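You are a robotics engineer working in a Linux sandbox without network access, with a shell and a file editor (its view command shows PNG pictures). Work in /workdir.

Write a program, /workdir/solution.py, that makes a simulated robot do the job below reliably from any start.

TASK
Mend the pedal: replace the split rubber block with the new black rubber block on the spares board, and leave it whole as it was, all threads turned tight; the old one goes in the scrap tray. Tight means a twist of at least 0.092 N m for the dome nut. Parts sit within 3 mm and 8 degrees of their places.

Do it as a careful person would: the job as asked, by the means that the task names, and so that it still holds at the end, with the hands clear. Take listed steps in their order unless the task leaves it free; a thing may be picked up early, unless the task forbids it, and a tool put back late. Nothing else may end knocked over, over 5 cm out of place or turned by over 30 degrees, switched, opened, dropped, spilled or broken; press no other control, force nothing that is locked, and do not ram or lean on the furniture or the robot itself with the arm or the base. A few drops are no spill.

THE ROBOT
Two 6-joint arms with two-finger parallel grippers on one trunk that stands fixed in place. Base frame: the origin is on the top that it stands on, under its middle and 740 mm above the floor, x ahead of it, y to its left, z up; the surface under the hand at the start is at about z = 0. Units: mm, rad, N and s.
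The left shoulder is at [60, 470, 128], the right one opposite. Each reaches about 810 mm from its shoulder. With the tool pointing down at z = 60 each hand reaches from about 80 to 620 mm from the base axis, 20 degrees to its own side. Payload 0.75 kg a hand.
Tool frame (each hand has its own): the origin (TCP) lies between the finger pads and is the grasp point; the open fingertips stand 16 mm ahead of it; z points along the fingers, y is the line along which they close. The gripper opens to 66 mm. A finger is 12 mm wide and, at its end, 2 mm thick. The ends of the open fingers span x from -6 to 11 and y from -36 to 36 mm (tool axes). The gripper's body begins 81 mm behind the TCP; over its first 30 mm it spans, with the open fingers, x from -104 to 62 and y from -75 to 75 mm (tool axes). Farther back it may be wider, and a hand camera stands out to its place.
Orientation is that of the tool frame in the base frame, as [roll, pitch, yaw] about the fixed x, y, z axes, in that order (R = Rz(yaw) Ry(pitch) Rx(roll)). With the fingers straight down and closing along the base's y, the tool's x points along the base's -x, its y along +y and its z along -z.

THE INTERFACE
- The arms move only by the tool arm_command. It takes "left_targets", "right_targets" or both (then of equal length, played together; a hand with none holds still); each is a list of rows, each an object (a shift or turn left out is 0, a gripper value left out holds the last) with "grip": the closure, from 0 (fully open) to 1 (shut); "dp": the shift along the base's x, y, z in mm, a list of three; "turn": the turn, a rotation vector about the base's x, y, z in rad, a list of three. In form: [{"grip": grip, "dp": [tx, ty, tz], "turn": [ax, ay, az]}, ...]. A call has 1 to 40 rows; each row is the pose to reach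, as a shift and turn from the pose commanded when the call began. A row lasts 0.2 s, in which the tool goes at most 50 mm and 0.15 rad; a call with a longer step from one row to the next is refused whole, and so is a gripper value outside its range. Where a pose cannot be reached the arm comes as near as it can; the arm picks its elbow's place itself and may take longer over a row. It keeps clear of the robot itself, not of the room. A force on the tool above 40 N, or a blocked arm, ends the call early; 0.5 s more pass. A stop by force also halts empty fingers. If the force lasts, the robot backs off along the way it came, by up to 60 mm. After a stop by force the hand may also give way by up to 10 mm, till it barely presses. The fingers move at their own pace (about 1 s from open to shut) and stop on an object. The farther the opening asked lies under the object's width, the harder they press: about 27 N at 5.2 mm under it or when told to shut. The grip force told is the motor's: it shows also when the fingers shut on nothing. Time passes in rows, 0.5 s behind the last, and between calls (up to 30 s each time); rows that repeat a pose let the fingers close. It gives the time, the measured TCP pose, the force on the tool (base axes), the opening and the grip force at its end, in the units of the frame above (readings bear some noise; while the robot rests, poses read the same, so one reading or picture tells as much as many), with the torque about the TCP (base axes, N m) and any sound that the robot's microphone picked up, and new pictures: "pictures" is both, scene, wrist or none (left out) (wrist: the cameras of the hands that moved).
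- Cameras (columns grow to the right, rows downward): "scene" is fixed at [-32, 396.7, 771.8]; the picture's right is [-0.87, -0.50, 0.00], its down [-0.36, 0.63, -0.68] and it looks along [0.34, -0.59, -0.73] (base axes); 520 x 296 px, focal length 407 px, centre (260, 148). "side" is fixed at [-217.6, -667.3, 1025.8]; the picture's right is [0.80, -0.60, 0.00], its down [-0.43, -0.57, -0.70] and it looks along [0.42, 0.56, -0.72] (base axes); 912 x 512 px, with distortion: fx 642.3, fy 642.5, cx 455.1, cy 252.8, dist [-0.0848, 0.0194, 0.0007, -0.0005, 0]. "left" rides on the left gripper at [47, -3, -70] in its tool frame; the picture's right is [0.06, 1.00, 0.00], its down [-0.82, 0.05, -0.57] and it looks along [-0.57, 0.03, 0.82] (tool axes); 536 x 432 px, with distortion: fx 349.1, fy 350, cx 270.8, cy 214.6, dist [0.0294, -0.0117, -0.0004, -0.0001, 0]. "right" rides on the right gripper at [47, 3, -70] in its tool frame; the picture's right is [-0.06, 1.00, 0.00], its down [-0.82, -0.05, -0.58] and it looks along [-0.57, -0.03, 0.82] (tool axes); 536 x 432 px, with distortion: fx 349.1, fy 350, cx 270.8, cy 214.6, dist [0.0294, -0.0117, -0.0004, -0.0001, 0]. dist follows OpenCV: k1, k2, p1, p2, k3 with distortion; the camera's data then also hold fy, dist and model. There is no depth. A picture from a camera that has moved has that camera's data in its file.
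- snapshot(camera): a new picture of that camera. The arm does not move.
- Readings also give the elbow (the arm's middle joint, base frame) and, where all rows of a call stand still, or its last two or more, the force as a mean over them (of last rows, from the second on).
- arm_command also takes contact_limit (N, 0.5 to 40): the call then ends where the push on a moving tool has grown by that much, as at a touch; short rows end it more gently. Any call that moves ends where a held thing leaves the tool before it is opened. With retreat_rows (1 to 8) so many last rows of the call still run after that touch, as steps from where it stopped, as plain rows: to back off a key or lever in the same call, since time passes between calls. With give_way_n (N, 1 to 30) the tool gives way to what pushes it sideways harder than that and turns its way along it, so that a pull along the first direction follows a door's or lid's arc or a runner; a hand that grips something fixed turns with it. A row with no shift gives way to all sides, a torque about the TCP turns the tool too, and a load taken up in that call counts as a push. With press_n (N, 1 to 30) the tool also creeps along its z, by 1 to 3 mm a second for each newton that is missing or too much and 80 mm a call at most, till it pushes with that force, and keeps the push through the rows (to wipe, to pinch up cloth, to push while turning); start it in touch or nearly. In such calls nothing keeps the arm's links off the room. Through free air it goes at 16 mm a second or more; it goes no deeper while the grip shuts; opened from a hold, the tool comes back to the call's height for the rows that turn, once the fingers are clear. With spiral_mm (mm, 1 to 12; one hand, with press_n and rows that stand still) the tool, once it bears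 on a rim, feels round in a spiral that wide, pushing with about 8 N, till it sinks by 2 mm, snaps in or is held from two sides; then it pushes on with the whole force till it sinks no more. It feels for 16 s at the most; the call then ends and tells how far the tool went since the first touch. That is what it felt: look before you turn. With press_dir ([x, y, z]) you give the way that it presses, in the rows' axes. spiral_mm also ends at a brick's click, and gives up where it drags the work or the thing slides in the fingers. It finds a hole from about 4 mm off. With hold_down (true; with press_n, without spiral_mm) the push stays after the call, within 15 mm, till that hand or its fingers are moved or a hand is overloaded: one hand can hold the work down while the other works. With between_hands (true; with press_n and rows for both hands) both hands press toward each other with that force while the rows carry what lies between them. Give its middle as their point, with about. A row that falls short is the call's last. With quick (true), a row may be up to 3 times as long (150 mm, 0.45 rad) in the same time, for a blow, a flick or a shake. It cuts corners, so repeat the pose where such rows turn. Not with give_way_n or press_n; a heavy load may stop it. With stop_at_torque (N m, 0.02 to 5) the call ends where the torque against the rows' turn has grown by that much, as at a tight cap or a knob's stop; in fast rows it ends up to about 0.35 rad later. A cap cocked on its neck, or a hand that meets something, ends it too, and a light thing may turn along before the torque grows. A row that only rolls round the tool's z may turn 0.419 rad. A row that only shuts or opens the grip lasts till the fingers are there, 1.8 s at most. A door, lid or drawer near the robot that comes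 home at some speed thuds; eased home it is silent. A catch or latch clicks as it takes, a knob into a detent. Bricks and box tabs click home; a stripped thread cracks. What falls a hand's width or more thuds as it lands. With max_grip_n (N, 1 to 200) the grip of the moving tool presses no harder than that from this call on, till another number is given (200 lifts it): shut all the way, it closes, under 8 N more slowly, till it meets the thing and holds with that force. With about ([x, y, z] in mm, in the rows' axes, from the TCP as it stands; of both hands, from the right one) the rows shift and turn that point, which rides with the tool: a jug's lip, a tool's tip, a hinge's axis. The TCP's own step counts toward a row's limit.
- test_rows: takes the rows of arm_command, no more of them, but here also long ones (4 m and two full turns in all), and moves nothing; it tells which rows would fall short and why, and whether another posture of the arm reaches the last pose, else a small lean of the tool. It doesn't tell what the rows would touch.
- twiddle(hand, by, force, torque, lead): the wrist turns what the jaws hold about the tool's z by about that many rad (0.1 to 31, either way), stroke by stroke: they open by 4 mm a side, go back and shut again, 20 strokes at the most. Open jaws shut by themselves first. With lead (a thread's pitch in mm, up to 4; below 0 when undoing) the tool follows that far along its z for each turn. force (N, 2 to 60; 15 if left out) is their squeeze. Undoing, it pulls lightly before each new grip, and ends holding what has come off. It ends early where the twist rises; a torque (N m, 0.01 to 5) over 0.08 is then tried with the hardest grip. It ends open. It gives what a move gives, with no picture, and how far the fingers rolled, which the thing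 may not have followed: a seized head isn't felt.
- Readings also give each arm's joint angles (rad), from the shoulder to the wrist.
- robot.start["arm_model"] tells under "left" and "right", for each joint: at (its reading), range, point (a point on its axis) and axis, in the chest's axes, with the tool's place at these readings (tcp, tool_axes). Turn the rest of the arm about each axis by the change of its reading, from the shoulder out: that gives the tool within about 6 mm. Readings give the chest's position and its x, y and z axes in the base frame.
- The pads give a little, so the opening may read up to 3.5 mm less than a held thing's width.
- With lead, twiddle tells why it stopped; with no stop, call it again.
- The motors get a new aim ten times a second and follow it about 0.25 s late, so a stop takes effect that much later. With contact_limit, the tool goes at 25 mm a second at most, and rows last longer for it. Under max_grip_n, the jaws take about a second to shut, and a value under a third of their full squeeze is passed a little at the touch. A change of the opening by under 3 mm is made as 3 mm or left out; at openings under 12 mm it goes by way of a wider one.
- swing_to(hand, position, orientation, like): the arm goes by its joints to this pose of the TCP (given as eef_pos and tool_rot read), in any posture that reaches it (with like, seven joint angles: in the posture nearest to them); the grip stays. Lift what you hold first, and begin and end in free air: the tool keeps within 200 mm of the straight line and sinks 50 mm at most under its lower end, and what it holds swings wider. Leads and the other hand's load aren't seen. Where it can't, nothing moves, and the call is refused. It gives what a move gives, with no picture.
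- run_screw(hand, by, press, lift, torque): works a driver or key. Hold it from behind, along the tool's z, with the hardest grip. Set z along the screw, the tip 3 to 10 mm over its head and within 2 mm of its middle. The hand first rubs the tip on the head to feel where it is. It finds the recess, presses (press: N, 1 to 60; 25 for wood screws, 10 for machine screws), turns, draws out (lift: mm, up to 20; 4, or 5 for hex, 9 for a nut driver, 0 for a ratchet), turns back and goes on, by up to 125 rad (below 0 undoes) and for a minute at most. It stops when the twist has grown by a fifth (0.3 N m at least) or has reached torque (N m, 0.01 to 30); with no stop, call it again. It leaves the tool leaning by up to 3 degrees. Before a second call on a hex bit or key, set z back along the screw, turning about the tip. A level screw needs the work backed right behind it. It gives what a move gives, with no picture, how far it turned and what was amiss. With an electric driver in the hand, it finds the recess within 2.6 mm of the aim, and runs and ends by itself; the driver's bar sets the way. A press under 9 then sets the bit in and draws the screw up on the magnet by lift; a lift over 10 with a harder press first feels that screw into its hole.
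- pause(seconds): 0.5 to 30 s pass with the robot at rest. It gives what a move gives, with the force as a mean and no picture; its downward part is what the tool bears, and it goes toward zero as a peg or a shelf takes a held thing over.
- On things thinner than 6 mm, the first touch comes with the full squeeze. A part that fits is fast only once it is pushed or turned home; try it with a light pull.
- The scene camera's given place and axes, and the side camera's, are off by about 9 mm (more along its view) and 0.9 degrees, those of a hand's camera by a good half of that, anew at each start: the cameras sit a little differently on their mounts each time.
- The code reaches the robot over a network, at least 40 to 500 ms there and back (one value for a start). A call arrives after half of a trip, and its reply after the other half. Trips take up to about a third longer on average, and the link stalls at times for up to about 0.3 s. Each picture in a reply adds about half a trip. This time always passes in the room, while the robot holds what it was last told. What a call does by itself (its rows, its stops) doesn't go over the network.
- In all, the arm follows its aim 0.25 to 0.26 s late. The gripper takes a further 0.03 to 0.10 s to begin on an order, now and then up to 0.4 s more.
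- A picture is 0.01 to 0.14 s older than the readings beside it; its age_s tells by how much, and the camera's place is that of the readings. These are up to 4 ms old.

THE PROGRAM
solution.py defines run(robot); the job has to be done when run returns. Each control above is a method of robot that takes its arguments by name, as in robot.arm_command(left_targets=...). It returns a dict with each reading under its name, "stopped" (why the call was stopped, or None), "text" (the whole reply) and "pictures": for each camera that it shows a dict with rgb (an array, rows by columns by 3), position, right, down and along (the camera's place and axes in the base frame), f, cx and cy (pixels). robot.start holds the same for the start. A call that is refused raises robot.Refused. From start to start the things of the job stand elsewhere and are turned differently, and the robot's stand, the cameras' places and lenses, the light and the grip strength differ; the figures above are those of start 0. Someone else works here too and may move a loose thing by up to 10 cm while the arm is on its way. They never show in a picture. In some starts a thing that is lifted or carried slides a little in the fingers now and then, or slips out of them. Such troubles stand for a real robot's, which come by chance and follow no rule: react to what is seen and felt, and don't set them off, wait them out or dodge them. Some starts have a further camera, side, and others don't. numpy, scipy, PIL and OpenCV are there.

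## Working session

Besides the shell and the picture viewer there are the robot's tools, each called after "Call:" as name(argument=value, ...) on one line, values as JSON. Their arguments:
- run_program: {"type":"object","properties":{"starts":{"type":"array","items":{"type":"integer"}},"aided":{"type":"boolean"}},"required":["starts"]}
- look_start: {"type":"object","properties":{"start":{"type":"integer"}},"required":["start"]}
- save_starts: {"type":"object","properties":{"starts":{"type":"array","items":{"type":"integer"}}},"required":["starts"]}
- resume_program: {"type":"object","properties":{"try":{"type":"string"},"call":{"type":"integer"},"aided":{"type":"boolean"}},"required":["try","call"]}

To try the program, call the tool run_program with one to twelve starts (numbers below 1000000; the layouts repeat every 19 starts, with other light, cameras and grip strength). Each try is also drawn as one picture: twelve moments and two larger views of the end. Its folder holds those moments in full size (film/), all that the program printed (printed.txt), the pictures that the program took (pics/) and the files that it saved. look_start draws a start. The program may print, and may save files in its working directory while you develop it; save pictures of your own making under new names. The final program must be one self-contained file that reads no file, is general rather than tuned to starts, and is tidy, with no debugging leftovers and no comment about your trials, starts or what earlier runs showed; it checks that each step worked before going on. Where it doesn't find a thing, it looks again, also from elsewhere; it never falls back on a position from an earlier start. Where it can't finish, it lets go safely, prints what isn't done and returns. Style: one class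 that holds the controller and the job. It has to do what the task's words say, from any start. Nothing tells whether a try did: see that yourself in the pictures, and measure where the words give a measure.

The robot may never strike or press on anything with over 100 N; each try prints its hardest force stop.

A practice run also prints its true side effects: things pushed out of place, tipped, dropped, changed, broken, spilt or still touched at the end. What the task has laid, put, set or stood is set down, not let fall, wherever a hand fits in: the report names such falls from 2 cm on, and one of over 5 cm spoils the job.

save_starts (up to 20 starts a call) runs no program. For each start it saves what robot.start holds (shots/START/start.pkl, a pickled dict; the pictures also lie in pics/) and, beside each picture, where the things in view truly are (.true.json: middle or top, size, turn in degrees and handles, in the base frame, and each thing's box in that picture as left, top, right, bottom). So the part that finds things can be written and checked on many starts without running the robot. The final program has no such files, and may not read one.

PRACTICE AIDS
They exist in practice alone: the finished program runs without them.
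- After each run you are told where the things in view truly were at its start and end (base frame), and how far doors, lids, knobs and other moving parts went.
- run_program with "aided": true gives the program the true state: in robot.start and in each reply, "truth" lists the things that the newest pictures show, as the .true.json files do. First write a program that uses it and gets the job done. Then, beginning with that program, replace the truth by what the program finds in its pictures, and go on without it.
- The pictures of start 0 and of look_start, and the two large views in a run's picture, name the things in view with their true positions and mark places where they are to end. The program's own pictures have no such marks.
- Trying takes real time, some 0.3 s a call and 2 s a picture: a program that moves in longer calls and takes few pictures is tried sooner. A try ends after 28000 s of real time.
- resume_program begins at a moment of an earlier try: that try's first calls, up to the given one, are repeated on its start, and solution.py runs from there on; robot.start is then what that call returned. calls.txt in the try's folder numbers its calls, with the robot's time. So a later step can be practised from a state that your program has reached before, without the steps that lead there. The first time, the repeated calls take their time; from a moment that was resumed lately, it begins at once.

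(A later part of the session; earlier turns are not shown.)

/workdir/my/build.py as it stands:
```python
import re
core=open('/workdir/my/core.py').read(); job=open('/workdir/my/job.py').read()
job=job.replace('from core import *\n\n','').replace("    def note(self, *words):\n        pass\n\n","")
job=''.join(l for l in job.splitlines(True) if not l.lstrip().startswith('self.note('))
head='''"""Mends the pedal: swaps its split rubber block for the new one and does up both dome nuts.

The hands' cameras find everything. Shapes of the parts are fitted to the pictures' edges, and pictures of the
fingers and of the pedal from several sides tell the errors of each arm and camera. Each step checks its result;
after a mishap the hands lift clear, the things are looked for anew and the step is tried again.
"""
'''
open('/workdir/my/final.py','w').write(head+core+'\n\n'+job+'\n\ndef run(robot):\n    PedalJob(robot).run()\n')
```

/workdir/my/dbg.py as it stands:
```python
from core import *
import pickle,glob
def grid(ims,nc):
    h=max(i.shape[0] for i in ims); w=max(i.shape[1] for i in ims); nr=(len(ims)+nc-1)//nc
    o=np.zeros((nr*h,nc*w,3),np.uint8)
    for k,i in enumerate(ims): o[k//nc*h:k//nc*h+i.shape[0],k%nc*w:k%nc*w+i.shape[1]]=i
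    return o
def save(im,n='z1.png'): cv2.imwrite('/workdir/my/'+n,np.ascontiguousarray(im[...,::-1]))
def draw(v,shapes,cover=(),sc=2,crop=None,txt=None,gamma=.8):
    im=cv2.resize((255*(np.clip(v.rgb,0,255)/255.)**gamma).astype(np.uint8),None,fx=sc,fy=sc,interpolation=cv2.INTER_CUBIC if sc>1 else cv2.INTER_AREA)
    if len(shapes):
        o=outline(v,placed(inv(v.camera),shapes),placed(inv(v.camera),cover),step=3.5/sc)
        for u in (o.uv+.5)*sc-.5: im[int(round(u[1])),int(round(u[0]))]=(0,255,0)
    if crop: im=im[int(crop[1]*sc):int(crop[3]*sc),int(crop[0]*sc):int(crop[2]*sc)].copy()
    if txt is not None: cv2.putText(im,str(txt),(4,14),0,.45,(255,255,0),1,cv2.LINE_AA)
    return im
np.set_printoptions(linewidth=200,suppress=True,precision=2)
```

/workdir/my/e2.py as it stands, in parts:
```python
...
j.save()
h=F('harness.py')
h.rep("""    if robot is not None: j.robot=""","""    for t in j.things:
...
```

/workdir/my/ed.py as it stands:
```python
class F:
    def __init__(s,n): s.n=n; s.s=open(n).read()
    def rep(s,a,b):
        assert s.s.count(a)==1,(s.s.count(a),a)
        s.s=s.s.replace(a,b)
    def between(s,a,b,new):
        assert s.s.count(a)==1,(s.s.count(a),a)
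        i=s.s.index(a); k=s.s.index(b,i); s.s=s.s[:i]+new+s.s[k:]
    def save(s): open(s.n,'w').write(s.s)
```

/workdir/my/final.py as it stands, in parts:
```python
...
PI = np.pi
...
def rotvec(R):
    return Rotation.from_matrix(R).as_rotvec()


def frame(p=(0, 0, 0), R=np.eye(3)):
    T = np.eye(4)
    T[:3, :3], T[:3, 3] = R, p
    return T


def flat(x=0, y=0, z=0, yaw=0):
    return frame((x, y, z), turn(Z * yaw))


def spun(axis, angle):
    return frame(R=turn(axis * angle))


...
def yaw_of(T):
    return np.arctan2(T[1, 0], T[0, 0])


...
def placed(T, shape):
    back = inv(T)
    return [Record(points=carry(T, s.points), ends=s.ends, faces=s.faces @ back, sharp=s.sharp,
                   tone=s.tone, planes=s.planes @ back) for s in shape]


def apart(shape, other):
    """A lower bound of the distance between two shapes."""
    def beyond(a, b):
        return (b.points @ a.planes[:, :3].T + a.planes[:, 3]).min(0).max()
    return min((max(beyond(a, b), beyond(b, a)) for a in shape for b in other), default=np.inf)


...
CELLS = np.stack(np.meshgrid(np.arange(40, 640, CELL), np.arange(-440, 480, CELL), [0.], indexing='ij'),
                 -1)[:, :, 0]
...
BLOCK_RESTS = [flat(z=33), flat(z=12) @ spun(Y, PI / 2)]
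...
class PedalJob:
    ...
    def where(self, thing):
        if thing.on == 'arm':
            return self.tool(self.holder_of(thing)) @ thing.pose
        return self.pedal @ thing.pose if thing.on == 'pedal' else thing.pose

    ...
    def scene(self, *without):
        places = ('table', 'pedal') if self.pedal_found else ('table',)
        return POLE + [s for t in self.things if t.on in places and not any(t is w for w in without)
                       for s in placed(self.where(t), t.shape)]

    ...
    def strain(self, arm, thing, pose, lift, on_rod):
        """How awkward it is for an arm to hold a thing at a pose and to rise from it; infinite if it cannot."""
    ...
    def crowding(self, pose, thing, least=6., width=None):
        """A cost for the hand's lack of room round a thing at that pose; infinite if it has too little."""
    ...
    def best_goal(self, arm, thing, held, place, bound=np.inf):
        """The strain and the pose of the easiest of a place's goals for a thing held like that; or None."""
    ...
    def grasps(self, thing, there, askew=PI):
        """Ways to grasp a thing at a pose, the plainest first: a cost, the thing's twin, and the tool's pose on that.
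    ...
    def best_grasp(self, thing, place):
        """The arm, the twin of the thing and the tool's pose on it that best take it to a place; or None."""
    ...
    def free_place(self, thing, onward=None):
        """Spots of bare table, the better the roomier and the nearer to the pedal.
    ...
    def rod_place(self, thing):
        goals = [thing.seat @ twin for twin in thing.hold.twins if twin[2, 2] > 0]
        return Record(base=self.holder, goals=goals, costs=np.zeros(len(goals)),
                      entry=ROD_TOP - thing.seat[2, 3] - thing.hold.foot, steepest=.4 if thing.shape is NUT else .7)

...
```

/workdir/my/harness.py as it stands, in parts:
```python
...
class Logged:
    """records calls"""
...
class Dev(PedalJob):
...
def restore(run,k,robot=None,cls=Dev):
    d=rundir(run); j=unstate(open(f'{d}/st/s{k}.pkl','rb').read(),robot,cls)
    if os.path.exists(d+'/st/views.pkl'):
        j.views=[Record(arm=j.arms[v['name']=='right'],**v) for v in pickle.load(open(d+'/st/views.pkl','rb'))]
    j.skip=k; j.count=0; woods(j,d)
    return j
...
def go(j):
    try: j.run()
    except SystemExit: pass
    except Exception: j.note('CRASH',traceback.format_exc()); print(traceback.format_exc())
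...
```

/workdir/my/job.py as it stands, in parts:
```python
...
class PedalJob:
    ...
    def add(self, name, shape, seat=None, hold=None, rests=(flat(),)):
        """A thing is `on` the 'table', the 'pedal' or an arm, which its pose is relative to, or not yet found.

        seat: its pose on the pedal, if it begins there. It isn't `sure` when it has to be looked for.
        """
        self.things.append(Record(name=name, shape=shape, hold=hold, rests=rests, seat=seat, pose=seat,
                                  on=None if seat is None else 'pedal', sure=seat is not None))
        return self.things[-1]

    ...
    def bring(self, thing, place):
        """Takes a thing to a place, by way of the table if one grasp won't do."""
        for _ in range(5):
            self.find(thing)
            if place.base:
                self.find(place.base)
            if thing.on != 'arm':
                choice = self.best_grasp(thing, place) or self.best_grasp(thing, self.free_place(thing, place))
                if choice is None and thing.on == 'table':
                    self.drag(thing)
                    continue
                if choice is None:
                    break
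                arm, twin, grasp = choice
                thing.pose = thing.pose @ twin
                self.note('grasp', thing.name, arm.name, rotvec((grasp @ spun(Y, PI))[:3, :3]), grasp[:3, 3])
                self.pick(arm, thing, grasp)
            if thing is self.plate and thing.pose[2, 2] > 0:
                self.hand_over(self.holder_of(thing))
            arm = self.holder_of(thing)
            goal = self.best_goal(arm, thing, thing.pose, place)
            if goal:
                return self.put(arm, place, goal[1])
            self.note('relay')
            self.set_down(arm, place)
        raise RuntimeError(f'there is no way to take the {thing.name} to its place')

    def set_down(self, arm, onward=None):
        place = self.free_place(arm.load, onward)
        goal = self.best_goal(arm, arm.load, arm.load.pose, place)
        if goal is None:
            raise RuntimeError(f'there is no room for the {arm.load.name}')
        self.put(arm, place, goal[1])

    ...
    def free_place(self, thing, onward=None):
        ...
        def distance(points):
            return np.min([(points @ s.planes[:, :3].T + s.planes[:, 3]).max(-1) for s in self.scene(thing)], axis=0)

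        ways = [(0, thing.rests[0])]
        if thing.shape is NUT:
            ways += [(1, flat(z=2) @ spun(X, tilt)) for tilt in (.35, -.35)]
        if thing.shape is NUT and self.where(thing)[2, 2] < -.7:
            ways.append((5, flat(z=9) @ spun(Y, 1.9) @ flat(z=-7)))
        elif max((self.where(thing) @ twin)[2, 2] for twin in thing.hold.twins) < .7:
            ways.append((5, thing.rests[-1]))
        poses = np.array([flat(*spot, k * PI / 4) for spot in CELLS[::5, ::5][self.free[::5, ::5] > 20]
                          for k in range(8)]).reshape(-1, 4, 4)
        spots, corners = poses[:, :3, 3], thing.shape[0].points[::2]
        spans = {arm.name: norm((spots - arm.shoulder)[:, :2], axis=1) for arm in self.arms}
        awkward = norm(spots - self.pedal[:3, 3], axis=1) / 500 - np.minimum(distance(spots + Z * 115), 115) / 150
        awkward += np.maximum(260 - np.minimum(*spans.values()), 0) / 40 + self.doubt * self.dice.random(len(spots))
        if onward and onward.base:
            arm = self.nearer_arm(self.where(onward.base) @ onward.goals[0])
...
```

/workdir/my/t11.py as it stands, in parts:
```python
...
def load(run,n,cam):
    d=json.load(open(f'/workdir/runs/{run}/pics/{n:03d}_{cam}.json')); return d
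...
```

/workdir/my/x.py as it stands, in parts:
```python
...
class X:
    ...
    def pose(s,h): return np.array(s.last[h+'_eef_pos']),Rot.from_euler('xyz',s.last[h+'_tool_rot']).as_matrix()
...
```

View /workdir/my/z1.png

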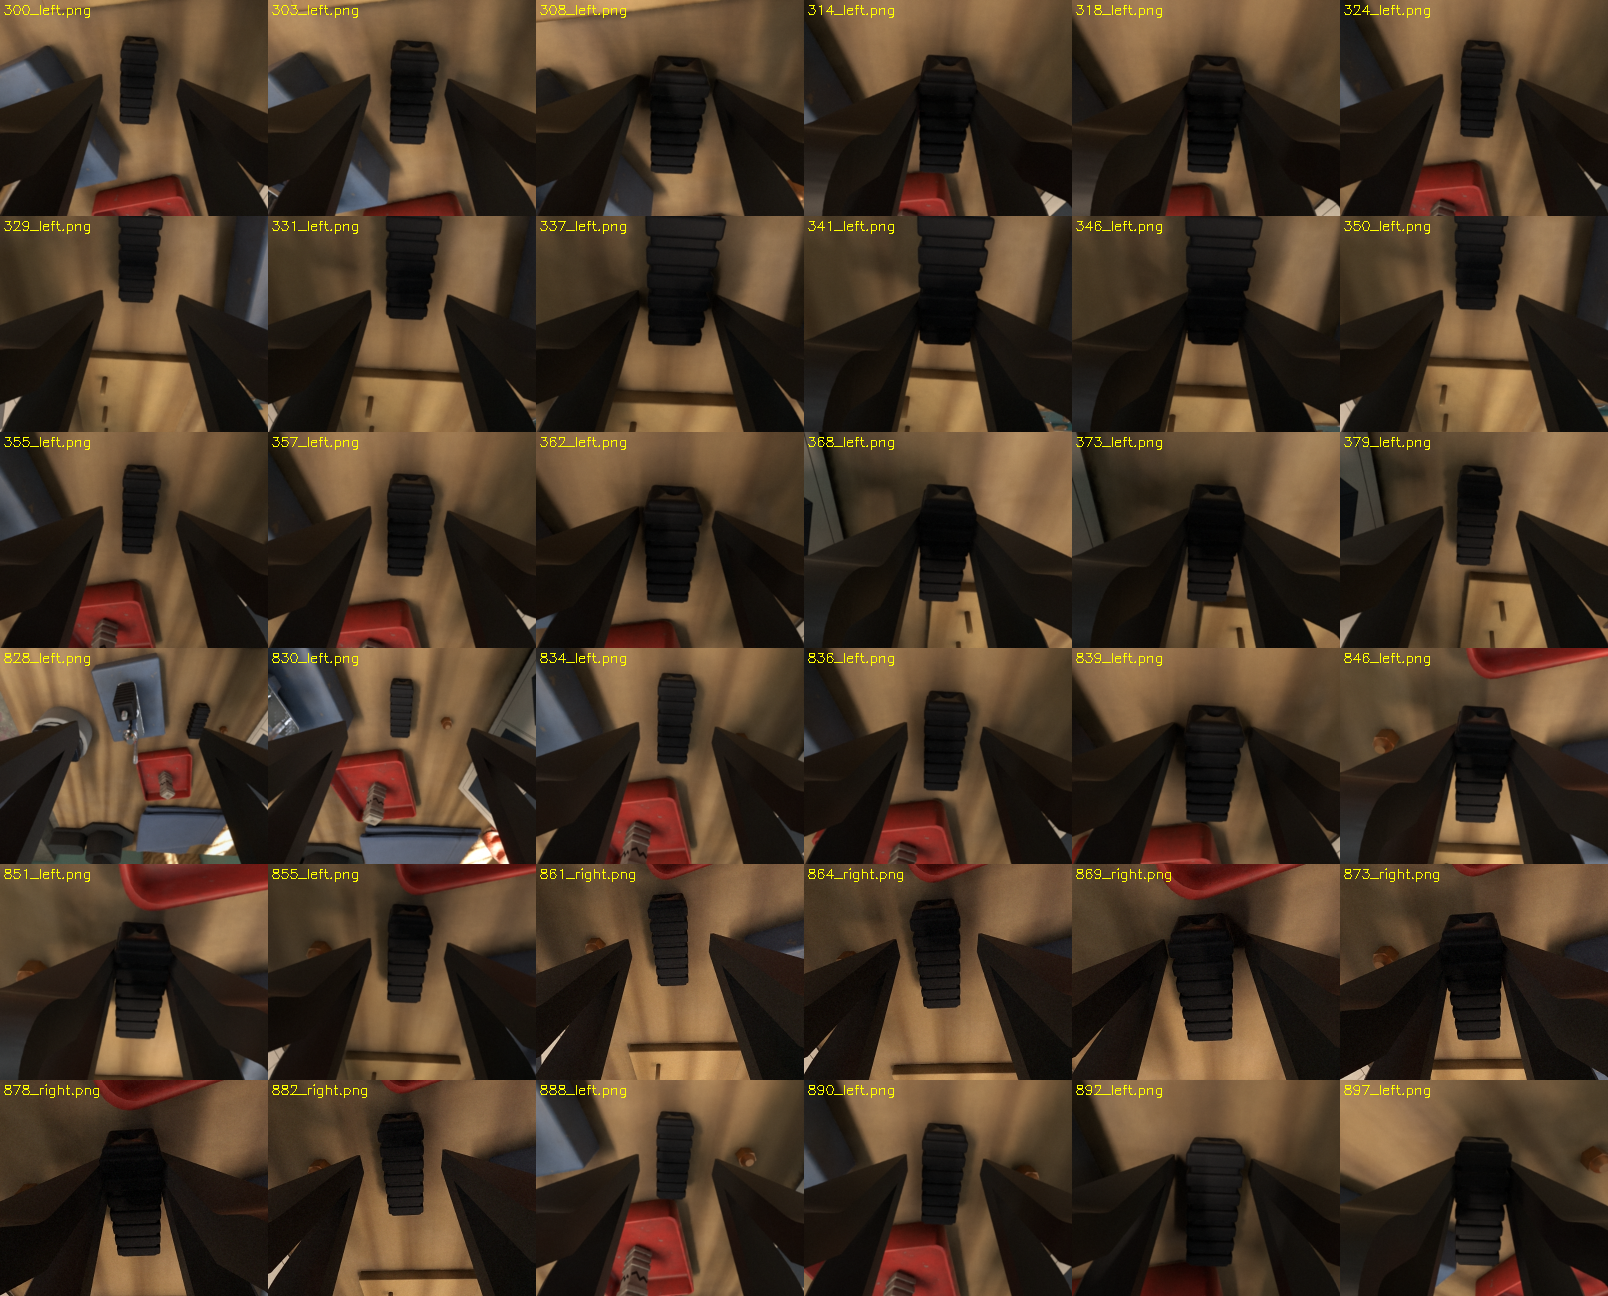

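```bash
cd /workdir/my; nproc; ls -d ../runs/0[5-6]*/st/s7.pkl | wc -l; cat > t60.py <<'E'
import sys,os
os.environ['OMP_NUM_THREADS']='1';os.environ['OPENBLAS_NUM_THREADS']='1'
from harness import *
from multiprocessing import Pool
def sim(j,verbose=False):
    t=j.new; place=j.rod_place(t); out=[]
    for k in range(5):
        choice=j.best_grasp(t,place)
        direct=choice is not None
        choice=choice or j.best_grasp(t,j.free_place(t,place))
        if choice is None: out.append('drag'); return out
        arm,twin,grasp=choice
        tool=t.pose@twin@grasp
        j.where=lambda th,tool=tool,w=PedalJob.where: tool@th.pose if th.on=='arm' else w(j,th)
        t.pose,t.on,arm.load=inv(grasp),'arm',t
        g=j.best_goal(arm,t,t.pose,place)
        if g: out.append('rod'); return out
        g=j.best_goal(arm,t,t.pose,j.free_place(t,place))
        if g is None: out.append('noroom'); return out
        t.pose,t.on,arm.load=g[1],'table',None
        out.append(('up' if abs(t.pose[2,2])>.7 else 'lie')+f'{arm.name[0]}{g[0]:.1f}')
    out.append('FAIL'); return out
def one(a):
    run,seed=a
    j=restore(run,7); j.note=lambda *a:None; j.tries=0
    rng=np.random.default_rng(seed); t=j.new
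    if seed:
        spots=CELLS[j.free>18]
        for _ in range(200):
            p=spots[rng.integers(len(spots))]
            T=flat(*p,rng.uniform(0,6.3))@BLOCK_RESTS[1]
            if norm(p-j.pedal[:3,3])<220 and apart(placed(T,t.shape),j.scene(t))>8: break
        t.pose=T
    p=t.pose[:3,3].round(); t0=time.time()
    try: r=sim(j)
    except RuntimeError as e: r=[str(e)]
    return run,int(run.split('start')[1])%19,seed,p,r,round(time.time()-t0,1)
if __name__=='__main__':
    runs=[f.split('/')[-3] for f in sorted(glob.glob('/workdir/runs/0[5-6]*/st/s7.pkl'))]
    pick=sys.argv[1]; n=int(sys.argv[2])
    jobs=[(r,s) for r in runs if pick=='all' or pick in r for s in range(n)]
    with Pool(os.cpu_count()) as p:
        for r in p.imap(one,jobs): print(*r,flush=True)
E
time python t60.py 054_start201 16
```

```text
2
29
054_start201 11 0 [235. 110.  12.] ['upl2.5', 'rod'] 4.8
054_start201 11 1 [ 72. 184.  12.] ['liel5.3', 'upl2.5', 'rod'] 10.2
054_start201 11 2 [ 96. 276.  12.] ['upl2.1', 'rod'] 5.1
054_start201 11 3 [ 72. 184.  12.] ['liel5.1', 'upl2.5', 'rod'] 11.3
054_start201 11 4 [ 72. -88.  12.] ['liel5.1', 'upl2.5', 'rod'] 10.4
054_start201 11 5 [280. 132.  12.] ['liel5.3', 'upl2.5', 'rod'] 10.6
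054_start201 11 6 [ 80. 260.  12.] ['liel5.1', 'upl2.5', 'rod'] 10.5
054_start201 11 7 [ 80. 176.  12.] ['upl2.1', 'rod'] 5.5
054_start201 11 8 [120. -60.  12.] ['liel5.3', 'upl2.5', 'rod'] 10.6
054_start201 11 9 [140. 244.  12.] ['upl2.5', 'rod'] 5.8
054_start201 11 10 [ 84. 164.  12.] ['upl2.5', 'rod'] 5.5
054_start201 11 11 [ 84. -64.  12.] ['liel5.1', 'upl2.5', 'rod'] 11.7
054_start201 11 12 [ 92. 248.  12.] ['liel5.1', 'upl2.5', 'rod'] 10.9
054_start201 11 13 [348.  96.  12.] ['upl2.5', 'rod'] 5.2
054_start201 11 14 [  88. -132.   12.] ['liel5.1', 'upl2.5', 'rod'] 11.3
054_start201 11 15 [ 64. -88.  12.] ['upr2.1', 'rod'] 5.4
real	1m11.097s
user	2m13.484s
sys	0m0.702s
```

```bash
cd /workdir/my; python - <<'E'
import json,glob
from harness import *
for n in (168,175,179,182,229,234,239,243,245,250,255,258,264,295,308,318,346,373,401,851,878,897):
    f=glob.glob(f'/workdir/runs/065_start7003/pics/{n:03d}_*.json')[0]; d=json.load(open(f))
    ax=np.array([d['right'],d['down'],d['along']]).T; C=frame(d['position'],ax)
    j=restore('054_start201',7) if n==168 else j
    T=C@inv(j.arms['right' in f].stated_mount)
    print(n,T[:3,3].round(),T[:3,2].round(2),T[:3,0].round(2))
for t in j.things: print(t.name,t.on,None if t.on is None else j.where(t)[:3,3].round(),None if t.on is None else round(yaw_of(j.where(t)),2))
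im=np.clip(j.free*4,0,255).astype(np.uint8)
save(cv2.resize(np.dstack([im]*3)[::-1,::-1],None,fx=4,fy=4,interpolation=0))
E
```

```text
168 [102. 216.  23.] [ 0.01  0.08 -1.  ] [ 0.71 -0.7  -0.05]
175 [101. 215.  52.] [ 0.01  0.08 -1.  ] [ 0.72 -0.7  -0.05]
179 [133. 118. 191.] [ 0.02  0.08 -1.  ] [ 0.73 -0.69 -0.04]
182 [133. 120. 165.] [ 0.01  0.09 -1.  ] [ 0.73 -0.68 -0.05]
229 [319.  35.  36.] [-0.01  0.08 -1.  ] [ 1.    0.04 -0.01]
234 [318.  38.  16.] [-0.01  0.08 -1.  ] [ 1.    0.04 -0.  ]
239 [318.  35.  46.] [ 0.    0.08 -1.  ] [1.   0.05 0.01]
243 [142.  87. 188.] [ 0.03  0.08 -1.  ] [-0.29  0.96  0.07]
245 [142.  85. 163.] [ 0.02  0.08 -1.  ] [-0.28  0.96  0.07]
250 [143.  86. 136.] [ 0.02  0.08 -1.  ] [-0.28  0.96  0.08]
255 [101. 255.  38.] [ 0.01  0.08 -1.  ] [1.   0.03 0.01]
258 [103. 255.  24.] [ 0.02  0.08 -1.  ] [1.   0.02 0.02]
264 [102. 256.  53.] [ 0.01  0.07 -1.  ] [1.   0.02 0.02]
295 [ 221. -112.   94.] [-0.04 -0.03 -1.  ] [-0.51 -0.86  0.05]
308 [235. 139.  16.] [-0.01  0.08 -1.  ] [0.16 0.98 0.08]
318 [260.  90.  21.] [-0.02  0.07 -1.  ] [-0.05  1.    0.07]
346 [259. 101.  19.] [-0.01  0.1  -1.  ] [ 0.03 -0.99 -0.1 ]
373 [318. 103.  23.] [-0.01  0.08 -1.  ] [ 0.05 -1.   -0.08]
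401 [258.  97.  19.] [-0.02  0.1  -1.  ] [ 0.03 -0.99 -0.1 ]
851 [259.  21.  18.] [-0.01  0.1  -0.99] [ 0.04 -0.99 -0.1 ]
878 [254.   6.  23.] [-0.02 -0.   -1.  ] [ 0.03 -1.   -0.  ]
897 [269.  85.  34.] [-0.03  0.06 -1.  ] [0.68 0.73 0.02]
holder pedal [139.  72.  -0.] -1.33
end plate table [300.  20.  -1.] -3.14
first dome nut table [301.  79.   0.] -2.59
second dome nut table [120. 198.   0.] 0.79
split block table [ 225. -111.   37.] 1.02
sound block pedal [131. 106.  87.] -1.33
new block table [235. 110.  12.] -0.1
scrap tray table [ 226. -113.    0.] 1.81
leaflet table [392. 106.   0.] -0.08
spares board table [260. 260.   0.] 1.52
```

```bash
cd /workdir/my; cat > t61.py <<'E'
from t60 import *
def setup(dx=0,dy=0):
    j=restore('054_start201',7); j.note=lambda *a:None; j.tries=0
    j.nuts[0].pose=flat(102,210); j.nuts[1].pose=flat(320+dx,38+dy); j.plate.pose=flat(102,256,0,0)
    return j
if __name__=='__main__':
  for dx,dy in ((0,0),(0,20),(-20,0),(15,0),(0,40)):
    j=setup(dx,dy); print(dx,dy,sim(j),flush=True)
  j=setup(); t=j.new; t.pose=flat(260,80,0,PI/2)@BLOCK_RESTS[1]
  fp=j.free_place(t,j.rod_place(t)); G=np.array(fp.goals); up=G[:,2,2]>.7
  print(up.sum(),(~up).sum(),np.sort(fp.costs[up])[[0,10,50,-1]],np.sort(fp.costs[~up])[[0,-1]])
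  print(np.unique(G[up][:,:2,3],axis=0).tolist())
  for name,m in (('up',up),('lie',~up)):
    p=Record(**{**fp.__dict__,'goals':list(G[m]),'costs':fp.costs[m]})
    c=j.best_grasp(t,p)
    if c: print(name,c[0].name,rotvec((c[2]@spun(Y,PI))[:3,:3]),j.best_goal(c[0],t,inv(c[2]),p))
    else: print(name,None)
E
time python t61.py
```

```text
0 0 ['upl2.5', 'rod']
0 20 ['upl2.5', 'rod']
-20 0 ['upl2.5', 'rod']
15 0 ['upl2.5', 'rod']
0 40 ['upl2.6', 'rod']
236 23 [0.   0.02 0.12 2.94] [4.99 7.62]
[[80.0, -140.0], [80.0, -120.0], [80.0, -100.0], [80.0, -80.0], [80.0, -60.0], [80.0, 320.0], [100.0, -140.0], [100.0, -120.0], [100.0, -100.0], [100.0, -80.0], [100.0, -60.0], [120.0, -140.0], [120.0, -120.0], [120.0, -100.0], [120.0, 320.0], [140.0, 320.0], [240.0, 40.0], [260.0, 20.0], [260.0, 40.0], [260.0, 60.0], [280.0, 80.0], [300.0, 100.0], [300.0, 120.0], [320.0, -60.0], [320.0, -40.0], [320.0, -20.0], [320.0, 100.0], [320.0, 120.0], [340.0, -60.0], [340.0, -40.0], [340.0, -20.0], [340.0, 100.0], [340.0, 120.0]]
up left [-0.   -1.05 -0.  ] (np.float64(2.5793413517121127), array([[ -0.,   1.,   0., 320.],
       [ -1.,  -0.,   0., 100.],
       [  0.,   0.,   1.,  33.],
       [  0.,   0.,   0.,   1.]]))
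lie left [-0.   -1.57 -0.  ] (np.float64(5.000886220201486), array([[ -0.  ,   0.71,  -0.71, 280.  ],
       [ -0.  ,  -0.71,  -0.71,  80.  ],
       [ -1.  ,   0.  ,   0.  ,  12.  ],
       [  0.  ,   0.  ,   0.  ,   1.  ]]))
real	0m34.109s
user	0m33.704s
sys	0m0.214s
```

```bash
cd /workdir; cat > solution.py <<'E'
import sys; sys.path.insert(0,'/workdir/my')
from harness import *
def run(robot):
    j=Dev(Logged(robot)); j.stop=3
    go(j)
E
```

```text
(no output)
```

Call:
run_program(starts=[7003], aided=true)

```text
start 7003: the program ran to its end; ended at 171 s after 62 calls; force stops 0; side effects: none; picture: runs/066_start7003/film.png
truly, at the start (base frame, mm): pedal holder middle [131.0, 74.0, 67.0], turned -76.0 degrees; black rubber block middle [122.0, 107.0, 88.0], turned -76.0 degrees; black rubber block middle [224.0, 114.0, 12.0], turned -12.0 degrees; pedal end plate middle [131.0, 74.0, 126.0], turned -76.0 degrees; dome nut middle [122.0, 107.0, 132.0], turned -76.0 degrees; dome nut middle [139.0, 41.0, 132.0], turned -76.0 degrees; split rubber block middle [139.0, 41.0, 88.0], turned -76.0 degrees; scrap tray top [219.0, -108.0, 4.0], turned -76.0 degrees; spares board middle [246.0, 258.0, 16.0], turned -91.0 degrees; pedal leaflet middle [475.0, 98.0, 133.0], turned -94.0 degrees; folded blue shorts middle [311.0, -410.0, 24.0], turned -89.0 degrees; folded blue shorts middle [317.0, -404.0, 8.0], turned -91.0 degrees; folded orange t-shirt middle [310.0, 507.0, 31.0], turned -89.0 degrees; folded orange t-shirt middle [318.0, 512.0, 10.0], turned -91.0 degrees; blue shorts middle [572.0, 466.0, 34.0], its own corners (two of the hem, then the upper outer ends) [[523.0, 475.0, 1.0], [530.0, 356.0, 1.0], [638.0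, 344.0, 4.0], [664.0, 493.0, 3.0]], the middle of its top edge [592.0, 388.0, 1.0], 18% lying open; orange t-shirt middle [584.0, -305.0, 35.0], its own corners (two of the hem, then the upper outer ends) [[503.0, -300.0, 2.0], [579.0, -282.0, 1.0], [600.0, -403.0, 1.0], [523.0, -232.0, 3.0]], the middle of its top edge [676.0, -357.0, 2.0], 17% lying open
truly, at the end (base frame, mm): pedal holder middle [131.0, 74.0, 67.0], turned -76.0 degrees; black rubber block middle [122.0, 107.0, 88.0], turned -76.0 degrees; black rubber block middle [224.0, 114.0, 12.0], turned -12.0 degrees; pedal end plate middle [131.0, 74.0, 126.0], turned -76.0 degrees; dome nut middle [122.0, 107.0, 132.0], turned -76.0 degrees; dome nut middle [139.0, 41.0, 132.0], turned -76.0 degrees; split rubber block middle [139.0, 41.0, 88.0], turned -76.0 degrees; scrap tray top [219.0, -108.0, 4.0], turned -76.0 degrees; spares board middle [246.0, 258.0, 16.0], turned -91.0 degrees; pedal leaflet middle [475.0, 98.0, 133.0], turned -94.0 degrees; folded blue shorts middle [311.0, -410.0, 24.0], turned -89.0 degrees; scrap tray middle [219.0, -108.0, 15.0], turned -76.0 degrees; folded blue shorts middle [317.0, -404.0, 8.0], turned -91.0 degrees; folded orange t-shirt middle [310.0, 507.0, 31.0], turned -89.0 degrees; folded orange t-shirt middle [318.0, 512.0, 10.0], turned -91.0 degrees; orange t-shirt middle [584.0, -305.0, 35.0], its own corners (two of the hem, then the upper outer ends) [[503.0, -300.0, 2.0], [579.0, -282.0, 1.0], [600.0, -403.0, 1.0], [523.0, -232.0, 3.0]], the middle of its top edge [676.0, -357.0, 2.0], 17% lying open
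```

```bash
cd /workdir; cp my/final.py solution.py; ls runs | tail -1; ls runs/066*/st | tr '\n' ' '
```

```text
066_start7003
s0.pkl s1.pkl s2.pkl s3.pkl v11.pkl v15.pkl v17.pkl v19.pkl v21.pkl v24.pkl v26.pkl v28.pkl v30.pkl v32.pkl v34.pkl v36.pkl v38.pkl v42.pkl v44.pkl v46.pkl v48.pkl v5.pkl v50.pkl v52.pkl v54.pkl v56.pkl v59.pkl v62.pkl v7.pkl v9.pkl views.pkl 
```

```bash
cd /workdir/my; cat > t61.py <<'E'
from t60 import *
def setup(dx=0,dy=0):
    j=restore('066_start7003',3); j.note=lambda *a:None; j.tries=0
    j.nuts[0].pose=flat(102,210); j.nuts[1].pose=flat(320+dx,38+dy); j.plate.pose=flat(102,256,0,0)
    j.old.pose=flat(225,-111,37)
    for t in j.nuts+[j.plate,j.old]: t.on='table'
    return j
if __name__=='__main__':
  j=setup()
  for t in j.things: print(t.name,t.on,None if t.on is None else j.where(t)[:3,3].round(),None if t.on is None else round(yaw_of(j.where(t)),2))
  k=restore('054_start201',7)
  save(grid([cv2.resize(np.dstack([np.clip(x.free*4,0,255).astype(np.uint8)]*3)[::-1,::-1],None,fx=3,fy=3,interpolation=0) for x in (j,k)],2))
  for dx,dy in ((0,0),(0,20)):
    j=setup(dx,dy); print(dx,dy,sim(j),flush=True)
  j=setup(); t=j.new; t.pose=flat(260,80,0,PI/2)@BLOCK_RESTS[1]
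  fp=j.free_place(t,j.rod_place(t)); G=np.array(fp.goals); up=G[:,2,2]>.7
  print(up.sum(),(~up).sum(),np.sort(fp.costs[up])[[0,10,50,-1]],np.sort(fp.costs[~up])[[0,-1]])
  print(np.unique(G[up][:,:2,3],axis=0).tolist())
  for name,m in (('up',up),('lie',~up)):
    p=Record(**{**fp.__dict__,'goals':list(G[m]),'costs':fp.costs[m]})
    c=j.best_grasp(t,p)
    if c: print(name,c[0].name,rotvec((c[2]@spun(Y,PI))[:3,:3]),j.best_goal(c[0],t,inv(c[2]),p))
    else: print(name,None)
E
time python t61.py
```

```text
holder pedal [138.  72.   0.] -1.33
end plate table [102. 256.   0.] 0.0
first dome nut table [102. 210.   0.] 0.0
second dome nut table [320.  38.   0.] 0.0
split block table [ 225. -111.   37.] 0.0
sound block pedal [130. 105.  88.] -1.33
new block table [234. 109.  11.] -0.11
scrap tray table [ 225. -111.    0.] 1.81
leaflet table [392. 120.   0.] -0.09
spares board table [256. 260.   0.] 1.57
0 0 ['upl2.5', 'rod']
0 20 ['upl2.5', 'rod']
188 15 [0.   0.07 0.23 1.76] [5.04 6.74]
[[80.0, -160.0], [80.0, -140.0], [80.0, -120.0], [80.0, -100.0], [80.0, -80.0], [80.0, -60.0], [100.0, -160.0], [100.0, -140.0], [100.0, -120.0], [100.0, -100.0], [100.0, -80.0], [100.0, -60.0], [120.0, -140.0], [120.0, -120.0], [120.0, -100.0], [260.0, 20.0], [260.0, 40.0], [300.0, 120.0], [320.0, -60.0], [320.0, -40.0], [320.0, -20.0], [320.0, 120.0], [340.0, -40.0], [340.0, -20.0], [340.0, 100.0], [340.0, 120.0]]
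up left [-0.   -1.05 -0.  ] (np.float64(2.7095074456089896), array([[  0.71,  -0.71,   0.  , 340.  ],
       [  0.71,   0.71,   0.  , 120.  ],
       [  0.  ,   0.  ,   1.  ,  33.  ],
       [  0.  ,   0.  ,   0.  ,   1.  ]]))
lie left [-0.   -1.57 -0.  ] (np.float64(5.045118271916626), array([[ -0.  ,   0.71,  -0.71, 320.  ],
       [ -0.  ,  -0.71,  -0.71, 100.  ],
       [ -1.  ,   0.  ,   0.  ,  12.  ],
       [  0.  ,   0.  ,   0.  ,   1.  ]]))
real	0m11.093s
user	0m10.941s
sys	0m0.112s
```

View /workdir/my/z1.png

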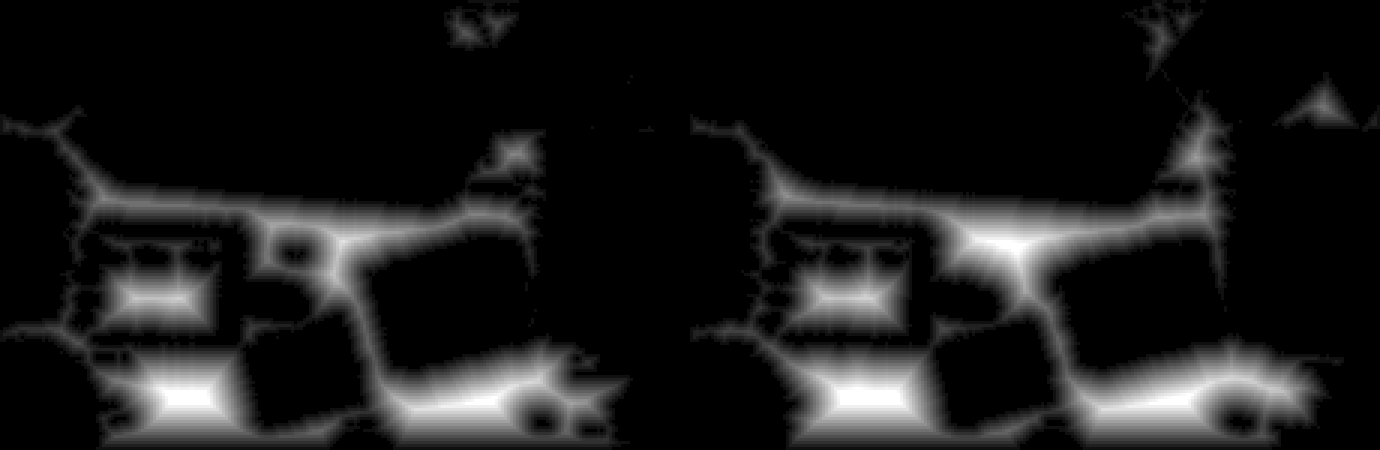

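```bash
cd /workdir/my; cat > t62.py <<'E'
from t61 import *
def one(a):
    er,dx,dy,lf=a
    j=setup(dx,dy); j.free=np.maximum(j.free-er,0); j.leaflet.pose=j.leaflet.pose@flat(-lf)
    t0=time.time()
    try: r=sim(j)
    except RuntimeError as e: r=[str(e)]
    return a,r,round(time.time()-t0,1)
if __name__=='__main__':
    jobs=[(er,dx,dy,lf) for er in (0,3,6,10) for dx,dy in ((0,0),(0,50)) for lf in (0,12)]
    with Pool(2) as p:
        for r in p.imap(one,jobs): print(*r,flush=True)
E
time python t62.py
```

```text
(0, 0, 0, 0) ['upl2.5', 'rod'] 4.4
(0, 0, 0, 12) ['upl2.5', 'rod'] 4.5
(0, 0, 50, 0) ['upl2.7', 'rod'] 5.0
(0, 0, 50, 12) ['upl2.7', 'rod'] 4.8
(3, 0, 0, 0) ['upl2.5', 'rod'] 4.1
(3, 0, 0, 12) ['upl2.5', 'rod'] 4.2
(3, 0, 50, 0) ['upl2.6', 'rod'] 5.1
(3, 0, 50, 12) ['upl2.6', 'rod'] 4.8
(6, 0, 0, 0) ['upl2.7', 'rod'] 4.2
(6, 0, 0, 12) ['liel5.1', 'liel5.1', 'liel5.1', 'liel5.1', 'liel5.1', 'FAIL'] 18.2
(6, 0, 50, 0) ['upl2.6', 'rod'] 4.6
(6, 0, 50, 12) ['upl2.6', 'rod'] 4.3
(10, 0, 0, 0) ['upl2.7', 'rod'] 3.7
(10, 0, 0, 12) ['upl4.6', 'rod'] 5.4
(10, 0, 50, 0) ['upl2.6', 'rod'] 4.2
(10, 0, 50, 12) ['upl2.6', 'rod'] 4.1
real	0m45.149s
user	1m25.130s
sys	0m0.282s
```

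```bash
cd /workdir/my; cat > t63.py <<'E'
from t61 import *
j=setup(); j.free=np.maximum(j.free-6,0); j.leaflet.pose=j.leaflet.pose@flat(-12)
t=j.new; t.pose=flat(260,80,0,PI/2)@BLOCK_RESTS[1]
fp=j.free_place(t,j.rod_place(t)); G=np.array(fp.goals); up=G[:,2,2]>.7
print(up.sum(),(~up).sum(),np.sort(fp.costs[up])[[0,10,50,-1]],np.sort(fp.costs[~up])[[0,-1]])
print(np.unique(G[up][:,:2,3],axis=0).tolist())
for name,m in (('up',up),('lie',~up)):
    p=Record(**{**fp.__dict__,'goals':list(G[m]),'costs':fp.costs[m]})
    c=j.best_grasp(t,p)
    if c: print(name,c[0].name,rotvec((c[2]@spun(Y,PI))[:3,:3]),j.best_goal(c[0],t,inv(c[2]),p))
    else: print(name,None)
seen=set()
for cost,twin,grasp in j.grasps(t,t.pose):
    if cost>.01: break
    tool=t.pose@twin@grasp; r=rotvec((grasp@spun(Y,PI))[:3,:3])
    cr=j.crowding(tool,t); st=[j.strain(a,t,tool,25,False) for a in j.arms]
    if abs(r[1])>1.1: continue
    p=Record(**{**fp.__dict__,'goals':list(G[up]),'costs':fp.costs[up]})
    gs=[j.best_goal(a,t,inv(grasp),p) for a in j.arms]
    print(r,tool[:3,2],round(cr,1),np.array(st),[g and (round(g[0],1),g[1][:2,3]) for g in gs])
E
time python t63.py
```

```text
172 17 [0.   0.04 0.4  2.1 ] [5.08 7.59]
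[[80.0, -180.0], [80.0, -160.0], [80.0, -140.0], [80.0, -120.0], [80.0, -100.0], [80.0, -80.0], [80.0, -60.0], [100.0, -180.0], [100.0, -160.0], [100.0, -140.0], [100.0, -120.0], [100.0, -100.0], [100.0, -80.0], [100.0, -60.0], [120.0, -160.0], [120.0, -140.0], [120.0, -120.0], [260.0, 20.0], [260.0, 40.0], [300.0, 120.0], [320.0, -40.0], [320.0, -20.0], [340.0, 100.0], [340.0, 120.0]]
up left [-0.   -1.05 -0.  ] (np.float64(4.539264090709538), array([[ -0.,   1.,   0., 300.],
       [ -1.,  -0.,   0., 120.],
       [  0.,   0.,   1.,  33.],
       [  0.,   0.,   0.,   1.]]))
lie left [-0.   -1.57 -0.  ] (np.float64(5.08142277380538), array([[ -0.,   1.,  -0., 260.],
       [ -0.,  -0.,  -1.,  20.],
       [ -1.,   0.,   0.,  12.],
       [  0.,   0.,   0.,   1.]]))
[-0.   -1.05 -0.  ] [-0.   -0.5  -0.87] 2.0 [0.68  inf] [(np.float64(4.5), array([300., 120.])), (np.float64(2.9), array([300., 120.]))]
[-0.   -0.95  0.  ] [-0.   -0.58 -0.81] 3.6 [0.94  inf] [(np.float64(4.1), array([300., 120.])), (np.float64(2.1), array([300., 120.]))]
[ 0.   -0.87  0.  ] [-0.   -0.64 -0.76] inf [1.18  inf] [(np.float64(1.8), array([300., 120.])), (np.float64(1.8), array([300., 120.]))]
[-0.   -1.05 -0.  ] [-0.    0.5  -0.87] inf [0.66 0.68] [(np.float64(4.5), array([300., 120.])), (np.float64(2.9), array([300., 120.]))]
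[-0.   -0.95 -0.  ] [-0.    0.58 -0.81] inf [0.93 0.95] [(np.float64(4.1), array([300., 120.])), (np.float64(2.1), array([300., 120.]))]
[-0.   -0.87 -0.  ] [-0.    0.64 -0.76] inf [ inf 1.19] [(np.float64(1.8), array([300., 120.])), (np.float64(1.8), array([300., 120.]))]
[-2.22 -0.    2.22] [-0.  0. -1.] 0.0 [ 0. inf] [None, None]
[-2.53 -0.    1.86] [ 0.    0.3  -0.96] 3.4 [0.22 0.25] [None, None]
[-1.86 -0.    2.53] [-0.   -0.3  -0.96] 0.0 [0.23  inf] [None, None]
[-2.72 -0.    1.58] [ 0.    0.5  -0.87] 4.1 [0.66 0.69] [None, None]
[-1.58 -0.    2.72] [-0.   -0.5  -0.87] 2.0 [0.67  inf] [None, None]
[-2.79 -0.    1.44] [ 0.    0.58 -0.81] inf [0.93 0.95] [None, None]
[-1.44 -0.    2.79] [-0.   -0.58 -0.81] 2.0 [0.94  inf] [None, None]
[-2.85 -0.    1.33] [ 0.    0.64 -0.76] inf [1.18 1.19] [None, None]
[-1.33 -0.    2.85] [-0.   -0.64 -0.76] 2.9 [1.19  inf] [None, (np.float64(3.0), array([ 120., -120.]))]
[-2.22 -0.    2.22] [ 0.  0. -1.] 0.0 [0.03 0.03] [None, None]
[-2.53 -0.    1.86] [-0.   -0.3  -0.96] 3.1 [0.25  inf] [None, None]
[-1.86 -0.    2.53] [ 0.    0.3  -0.96] 1.2 [0.25 0.22] [None, None]
[-2.72 -0.    1.58] [-0.   -0.5  -0.87] 2.5 [0.68  inf] [None, None]
[-1.58 -0.    2.72] [ 0.    0.5  -0.87] 4.5 [0.69 0.66] [None, None]
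[-2.79 -0.    1.44] [-0.   -0.58 -0.81] 3.6 [0.94  inf] [None, None]
[-1.44 -0.    2.79] [ 0.    0.58 -0.81] 5.0 [0.96 0.93] [None, None]
[-2.85 -0.    1.33] [-0.   -0.64 -0.76] inf [1.18  inf] [None, None]
[-1.33 -0.    2.85] [ 0.    0.64 -0.76] inf [ inf 1.18] [None, (np.float64(3.0), array([ 120., -120.]))]
real	0m8.409s
user	0m8.334s
sys	0m0.064s
```

```bash
cd /workdir/my; cp job.py old/job_065.py; cat > /tmp/e.py <<'E'
from ed import F
f=F('job.py')
f.rep("""on=None if seat is None else 'pedal', sure=seat is not None))""","""on=None if seat is None else 'pedal', sure=seat is not None, regrasps=0))""")
f.rep("""            self.set_down(arm, place)
        raise RuntimeError(f'there is no way""","""            self.set_down(arm, place)
            thing.regrasps += 1
        raise RuntimeError(f'there is no way""")
f.rep("""        elif max((self.where(thing) @ twin)[2, 2] for twin in thing.hold.twins) < .7:
            ways.append((5, thing.rests[-1]))""","""        elif max((self.where(thing) @ twin)[2, 2] for twin in thing.hold.twins) < .7:
            ways.append((5 + 6 * thing.regrasps, thing.rests[-1]))  # laying it down again gains ever less""")
f.save()
f=F('harness.py')
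f.rep("""    for t in j.things:
        if t.name.endswith('nut'): t.shape""","""    for t in j.things:
        t.regrasps=getattr(t,'regrasps',0)
        if t.name.endswith('nut'): t.shape""")
f.save()
f=F('t60.py')
f.rep("""t.pose,t.on,arm.load=g[1],'table',None
""","""t.pose,t.on,arm.load=g[1],'table',None; t.regrasps+=1
""")
f.save()
E
PYTHONPATH=. python /tmp/e.py; cat > t64.py <<'E'
from t61 import *
def one(a):
    er,dx,dy,lf=a
    j=setup(dx,dy); j.free=np.maximum(j.free-er,0); j.leaflet.pose=j.leaflet.pose@flat(-lf)
    t0=time.time()
    try: r=sim(j)
    except RuntimeError as e: r=[str(e)]
    return a,r,round(time.time()-t0,1)
if __name__=='__main__':
    jobs=[(er,dx,dy,lf) for er in (6,8,14) for dx,dy in ((0,0),(-20,70)) for lf in (12,25)]
    with Pool(2) as p:
        for r in p.imap(one,jobs): print(*r,flush=True)
E
time python t64.py; time python t60.py all 2
```

```text
(6, 0, 0, 12) ['liel5.1', 'upl2.7', 'rod'] 10.6
(6, 0, 0, 25) ['liel5.0', 'upl4.6', 'rod'] 10.2
(6, -20, 70, 12) ['liel5.1', 'upl3.0', 'rod'] 9.8
(6, -20, 70, 25) ['liel5.1', 'upl4.6', 'rod'] 10.4
(8, 0, 0, 12) ['liel6.2', 'upr2.9', 'rod'] 9.8
(8, 0, 0, 25) ['liel5.0', 'upl4.1', 'rod'] 9.3
(8, -20, 70, 12) ['liel5.1', 'upl3.0', 'rod'] 9.3
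(8, -20, 70, 25) ['liel6.2', 'upr3.0', 'rod'] 10.7
(14, 0, 0, 12) ['liel7.3', 'upr2.7', 'rod'] 9.5
(14, 0, 0, 25) ['liel7.3', 'upr2.7', 'rod'] 9.2
(14, -20, 70, 12) ['liel5.1', 'upl3.0', 'rod'] 8.3
(14, -20, 70, 25) ['liel5.1', 'upl1.8', 'rod'] 9.6
051_start4008 18 0 [330. 184.  44.] ['rod'] 0.1
051_start4008 18 1 [ 372. -108.   12.] ['upr2.1', 'rod'] 7.0
051_start4009 0 0 [368. 124.  32.] ['rod'] 0.1
051_start4009 0 1 [376. 216.  12.] ['liel5.1', 'upr2.1', 'rod'] 12.4
051_start4010 1 0 [392. 152.  33.] ['rod'] 0.0
051_start4010 1 1 [112. -88.  12.] ['lier5.1', 'upr1.9', 'rod'] 14.5
054_start201 11 0 [235. 110.  12.] ['upl2.5', 'rod'] 5.4
054_start201 11 1 [ 72. 184.  12.] ['liel5.3', 'upl2.5', 'rod'] 11.6
054_start4008 18 0 [331. 184.  44.] ['rod'] 0.1
054_start4008 18 1 [184. 120.  12.] ['lier5.0', 'upr1.8', 'rod'] 14.4
054_start4009 0 0 [367. 125.  32.] ['rod'] 0.1
054_start4009 0 1 [164.  52.  12.] ['lier5.0', 'upl1.8', 'rod'] 13.9
054_start4010 1 0 [392. 152.  33.] ['rod'] 0.0
054_start4010 1 1 [ 168. -168.   12.] ['upr2.1', 'rod'] 6.2
055_start4008 18 0 [-6. -0. 27.] ['rod'] 0.1
055_start4008 18 1 [184. 120.  12.] ['rod'] 0.3
060_start4008 18 0 [-6. -0. 27.] ['rod'] 0.1
060_start4008 18 1 [184. 120.  12.] ['rod'] 0.3
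061_start5013 16 0 [335. 339.  33.] ['rod'] 0.1
061_start5013 16 1 [228.  36.  12.] ['drag'] 3.0
061_start5014 17 0 [281. 146.  43.] ['rod'] 0.1
061_start5014 17 1 [392. 168.  12.] ['drag'] 3.4
061_start5015 18 0 [329. 184.  44.] ['rod'] 0.1
061_start5015 18 1 [168. -24.  12.] ['lier5.0', 'upr1.8', 'rod'] 14.7
061_start5017 1 0 [392. 152.  33.] ['rod'] 0.0
061_start5017 1 1 [ 164. -100.   12.] ['lier5.1', 'upl1.9', 'rod'] 13.8
061_start5018 2 0 [225. 148.  44.] ['rod'] 0.3
061_start5018 2 1 [ 380. -180.   12.] ['lier5.1', 'upl1.8', 'rod'] 14.8
061_start5019 3 0 [211.  66.  32.] ['rod'] 0.0
061_start5019 3 1 [388. 128.  12.] ['liel5.2', 'liel11.0', 'upr1.8', 'rod'] 25.6
061_start5020 4 0 [359. 128.  32.] ['rod'] 0.1
061_start5020 4 1 [ 148. -128.   12.] ['lier5.1', 'upr1.9', 'rod'] 11.3
063_start5016 0 0 [368. 124.  33.] ['rod'] 0.1
063_start5016 0 1 [168.  72.  12.] ['lier5.0', 'upr2.1', 'rod'] 12.7
064_start6001 16 0 [339. 340.  32.] ['rod'] 0.1
064_start6001 16 1 [ 76. -56.  12.] ['upr1.9', 'rod'] 5.7
064_start6002 17 0 [281. 146.  44.] ['rod'] 0.1
064_start6002 17 1 [ 392. -116.   12.] ['lier5.0', 'upr1.8', 'rod'] 16.7
064_start6003 18 0 [330. 183.  44.] ['rod'] 0.1
064_start6003 18 1 [ 380. -192.   12.] ['lier5.0', 'upr2.1', 'rod'] 14.6
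064_start6004 0 0 [367. 124.  32.] ['rod'] 0.1
064_start6004 0 1 [164. -84.  12.] ['lier5.0', 'upr2.1', 'rod'] 13.1
064_start6005 1 0 [391. 151.  33.] ['rod'] 0.0
064_start6005 1 1 [ 172. -160.   12.] ['upr2.6', 'rod'] 6.7
064_start6006 2 0 [223. 147.  44.] ['rod'] 0.2
064_start6006 2 1 [160. -64.  12.] ['lier5.1', 'upr2.6', 'rod'] 13.0
064_start6007 3 0 [210.  67.  32.] ['rod'] 0.1
064_start6007 3 1 [ 388. -152.   12.] ['lier5.0', 'upl2.5', 'rod'] 11.4
064_start6008 4 0 [360. 128.  32.] ['rod'] 0.1
064_start6008 4 1 [108. -24.  12.] ['lier5.1', 'upr2.0', 'rod'] 15.5
064_start6009 5 0 [224.  12.  31.] ['rod'] 0.0
064_start6009 5 1 [400. -56.  12.] ['lier5.0', 'upl1.8', 'rod'] 14.1
064_start6010 6 0 [280. 128.  43.] ['rod'] 0.0
064_start6010 6 1 [388. -20.  12.] ['upl1.9', 'rod'] 7.2
064_start6011 7 0 [329.  91.  32.] ['rod'] 0.0
064_start6011 7 1 [180.   4.  12.] ['upl2.6', 'rod'] 6.1
064_start6012 8 0 [266. 164.  44.] ['rod'] 0.1
064_start6012 8 1 [ 392. -180.   12.] ['upr2.1', 'rod'] 6.4
real	1m0.402s
user	1m56.281s
sys	0m0.250s

real	2m43.696s
user	5m14.466s
sys	0m0.945s
```

```bash
cd /workdir/my; python build.py; awk 'length>120' final.py; python lint.py | grep -v "'self'"; diff final.py old/final_065.py; cp final.py ../solution.py; python -c "
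import ast;ast.parse(open('/workdir/solution.py').read())"
```

```text
unused method __init__
table_plan unused {'count'}
604c604
<                                   on=None if seat is None else 'pedal', sure=seat is not None, regrasps=0))
---
>                                   on=None if seat is None else 'pedal', sure=seat is not None))
1457d1456
<             thing.regrasps += 1
1490c1489
<             ways.append((5 + 6 * thing.regrasps, thing.rests[-1]))  # laying it down again gains ever less
---
>             ways.append((5, thing.rests[-1]))
```

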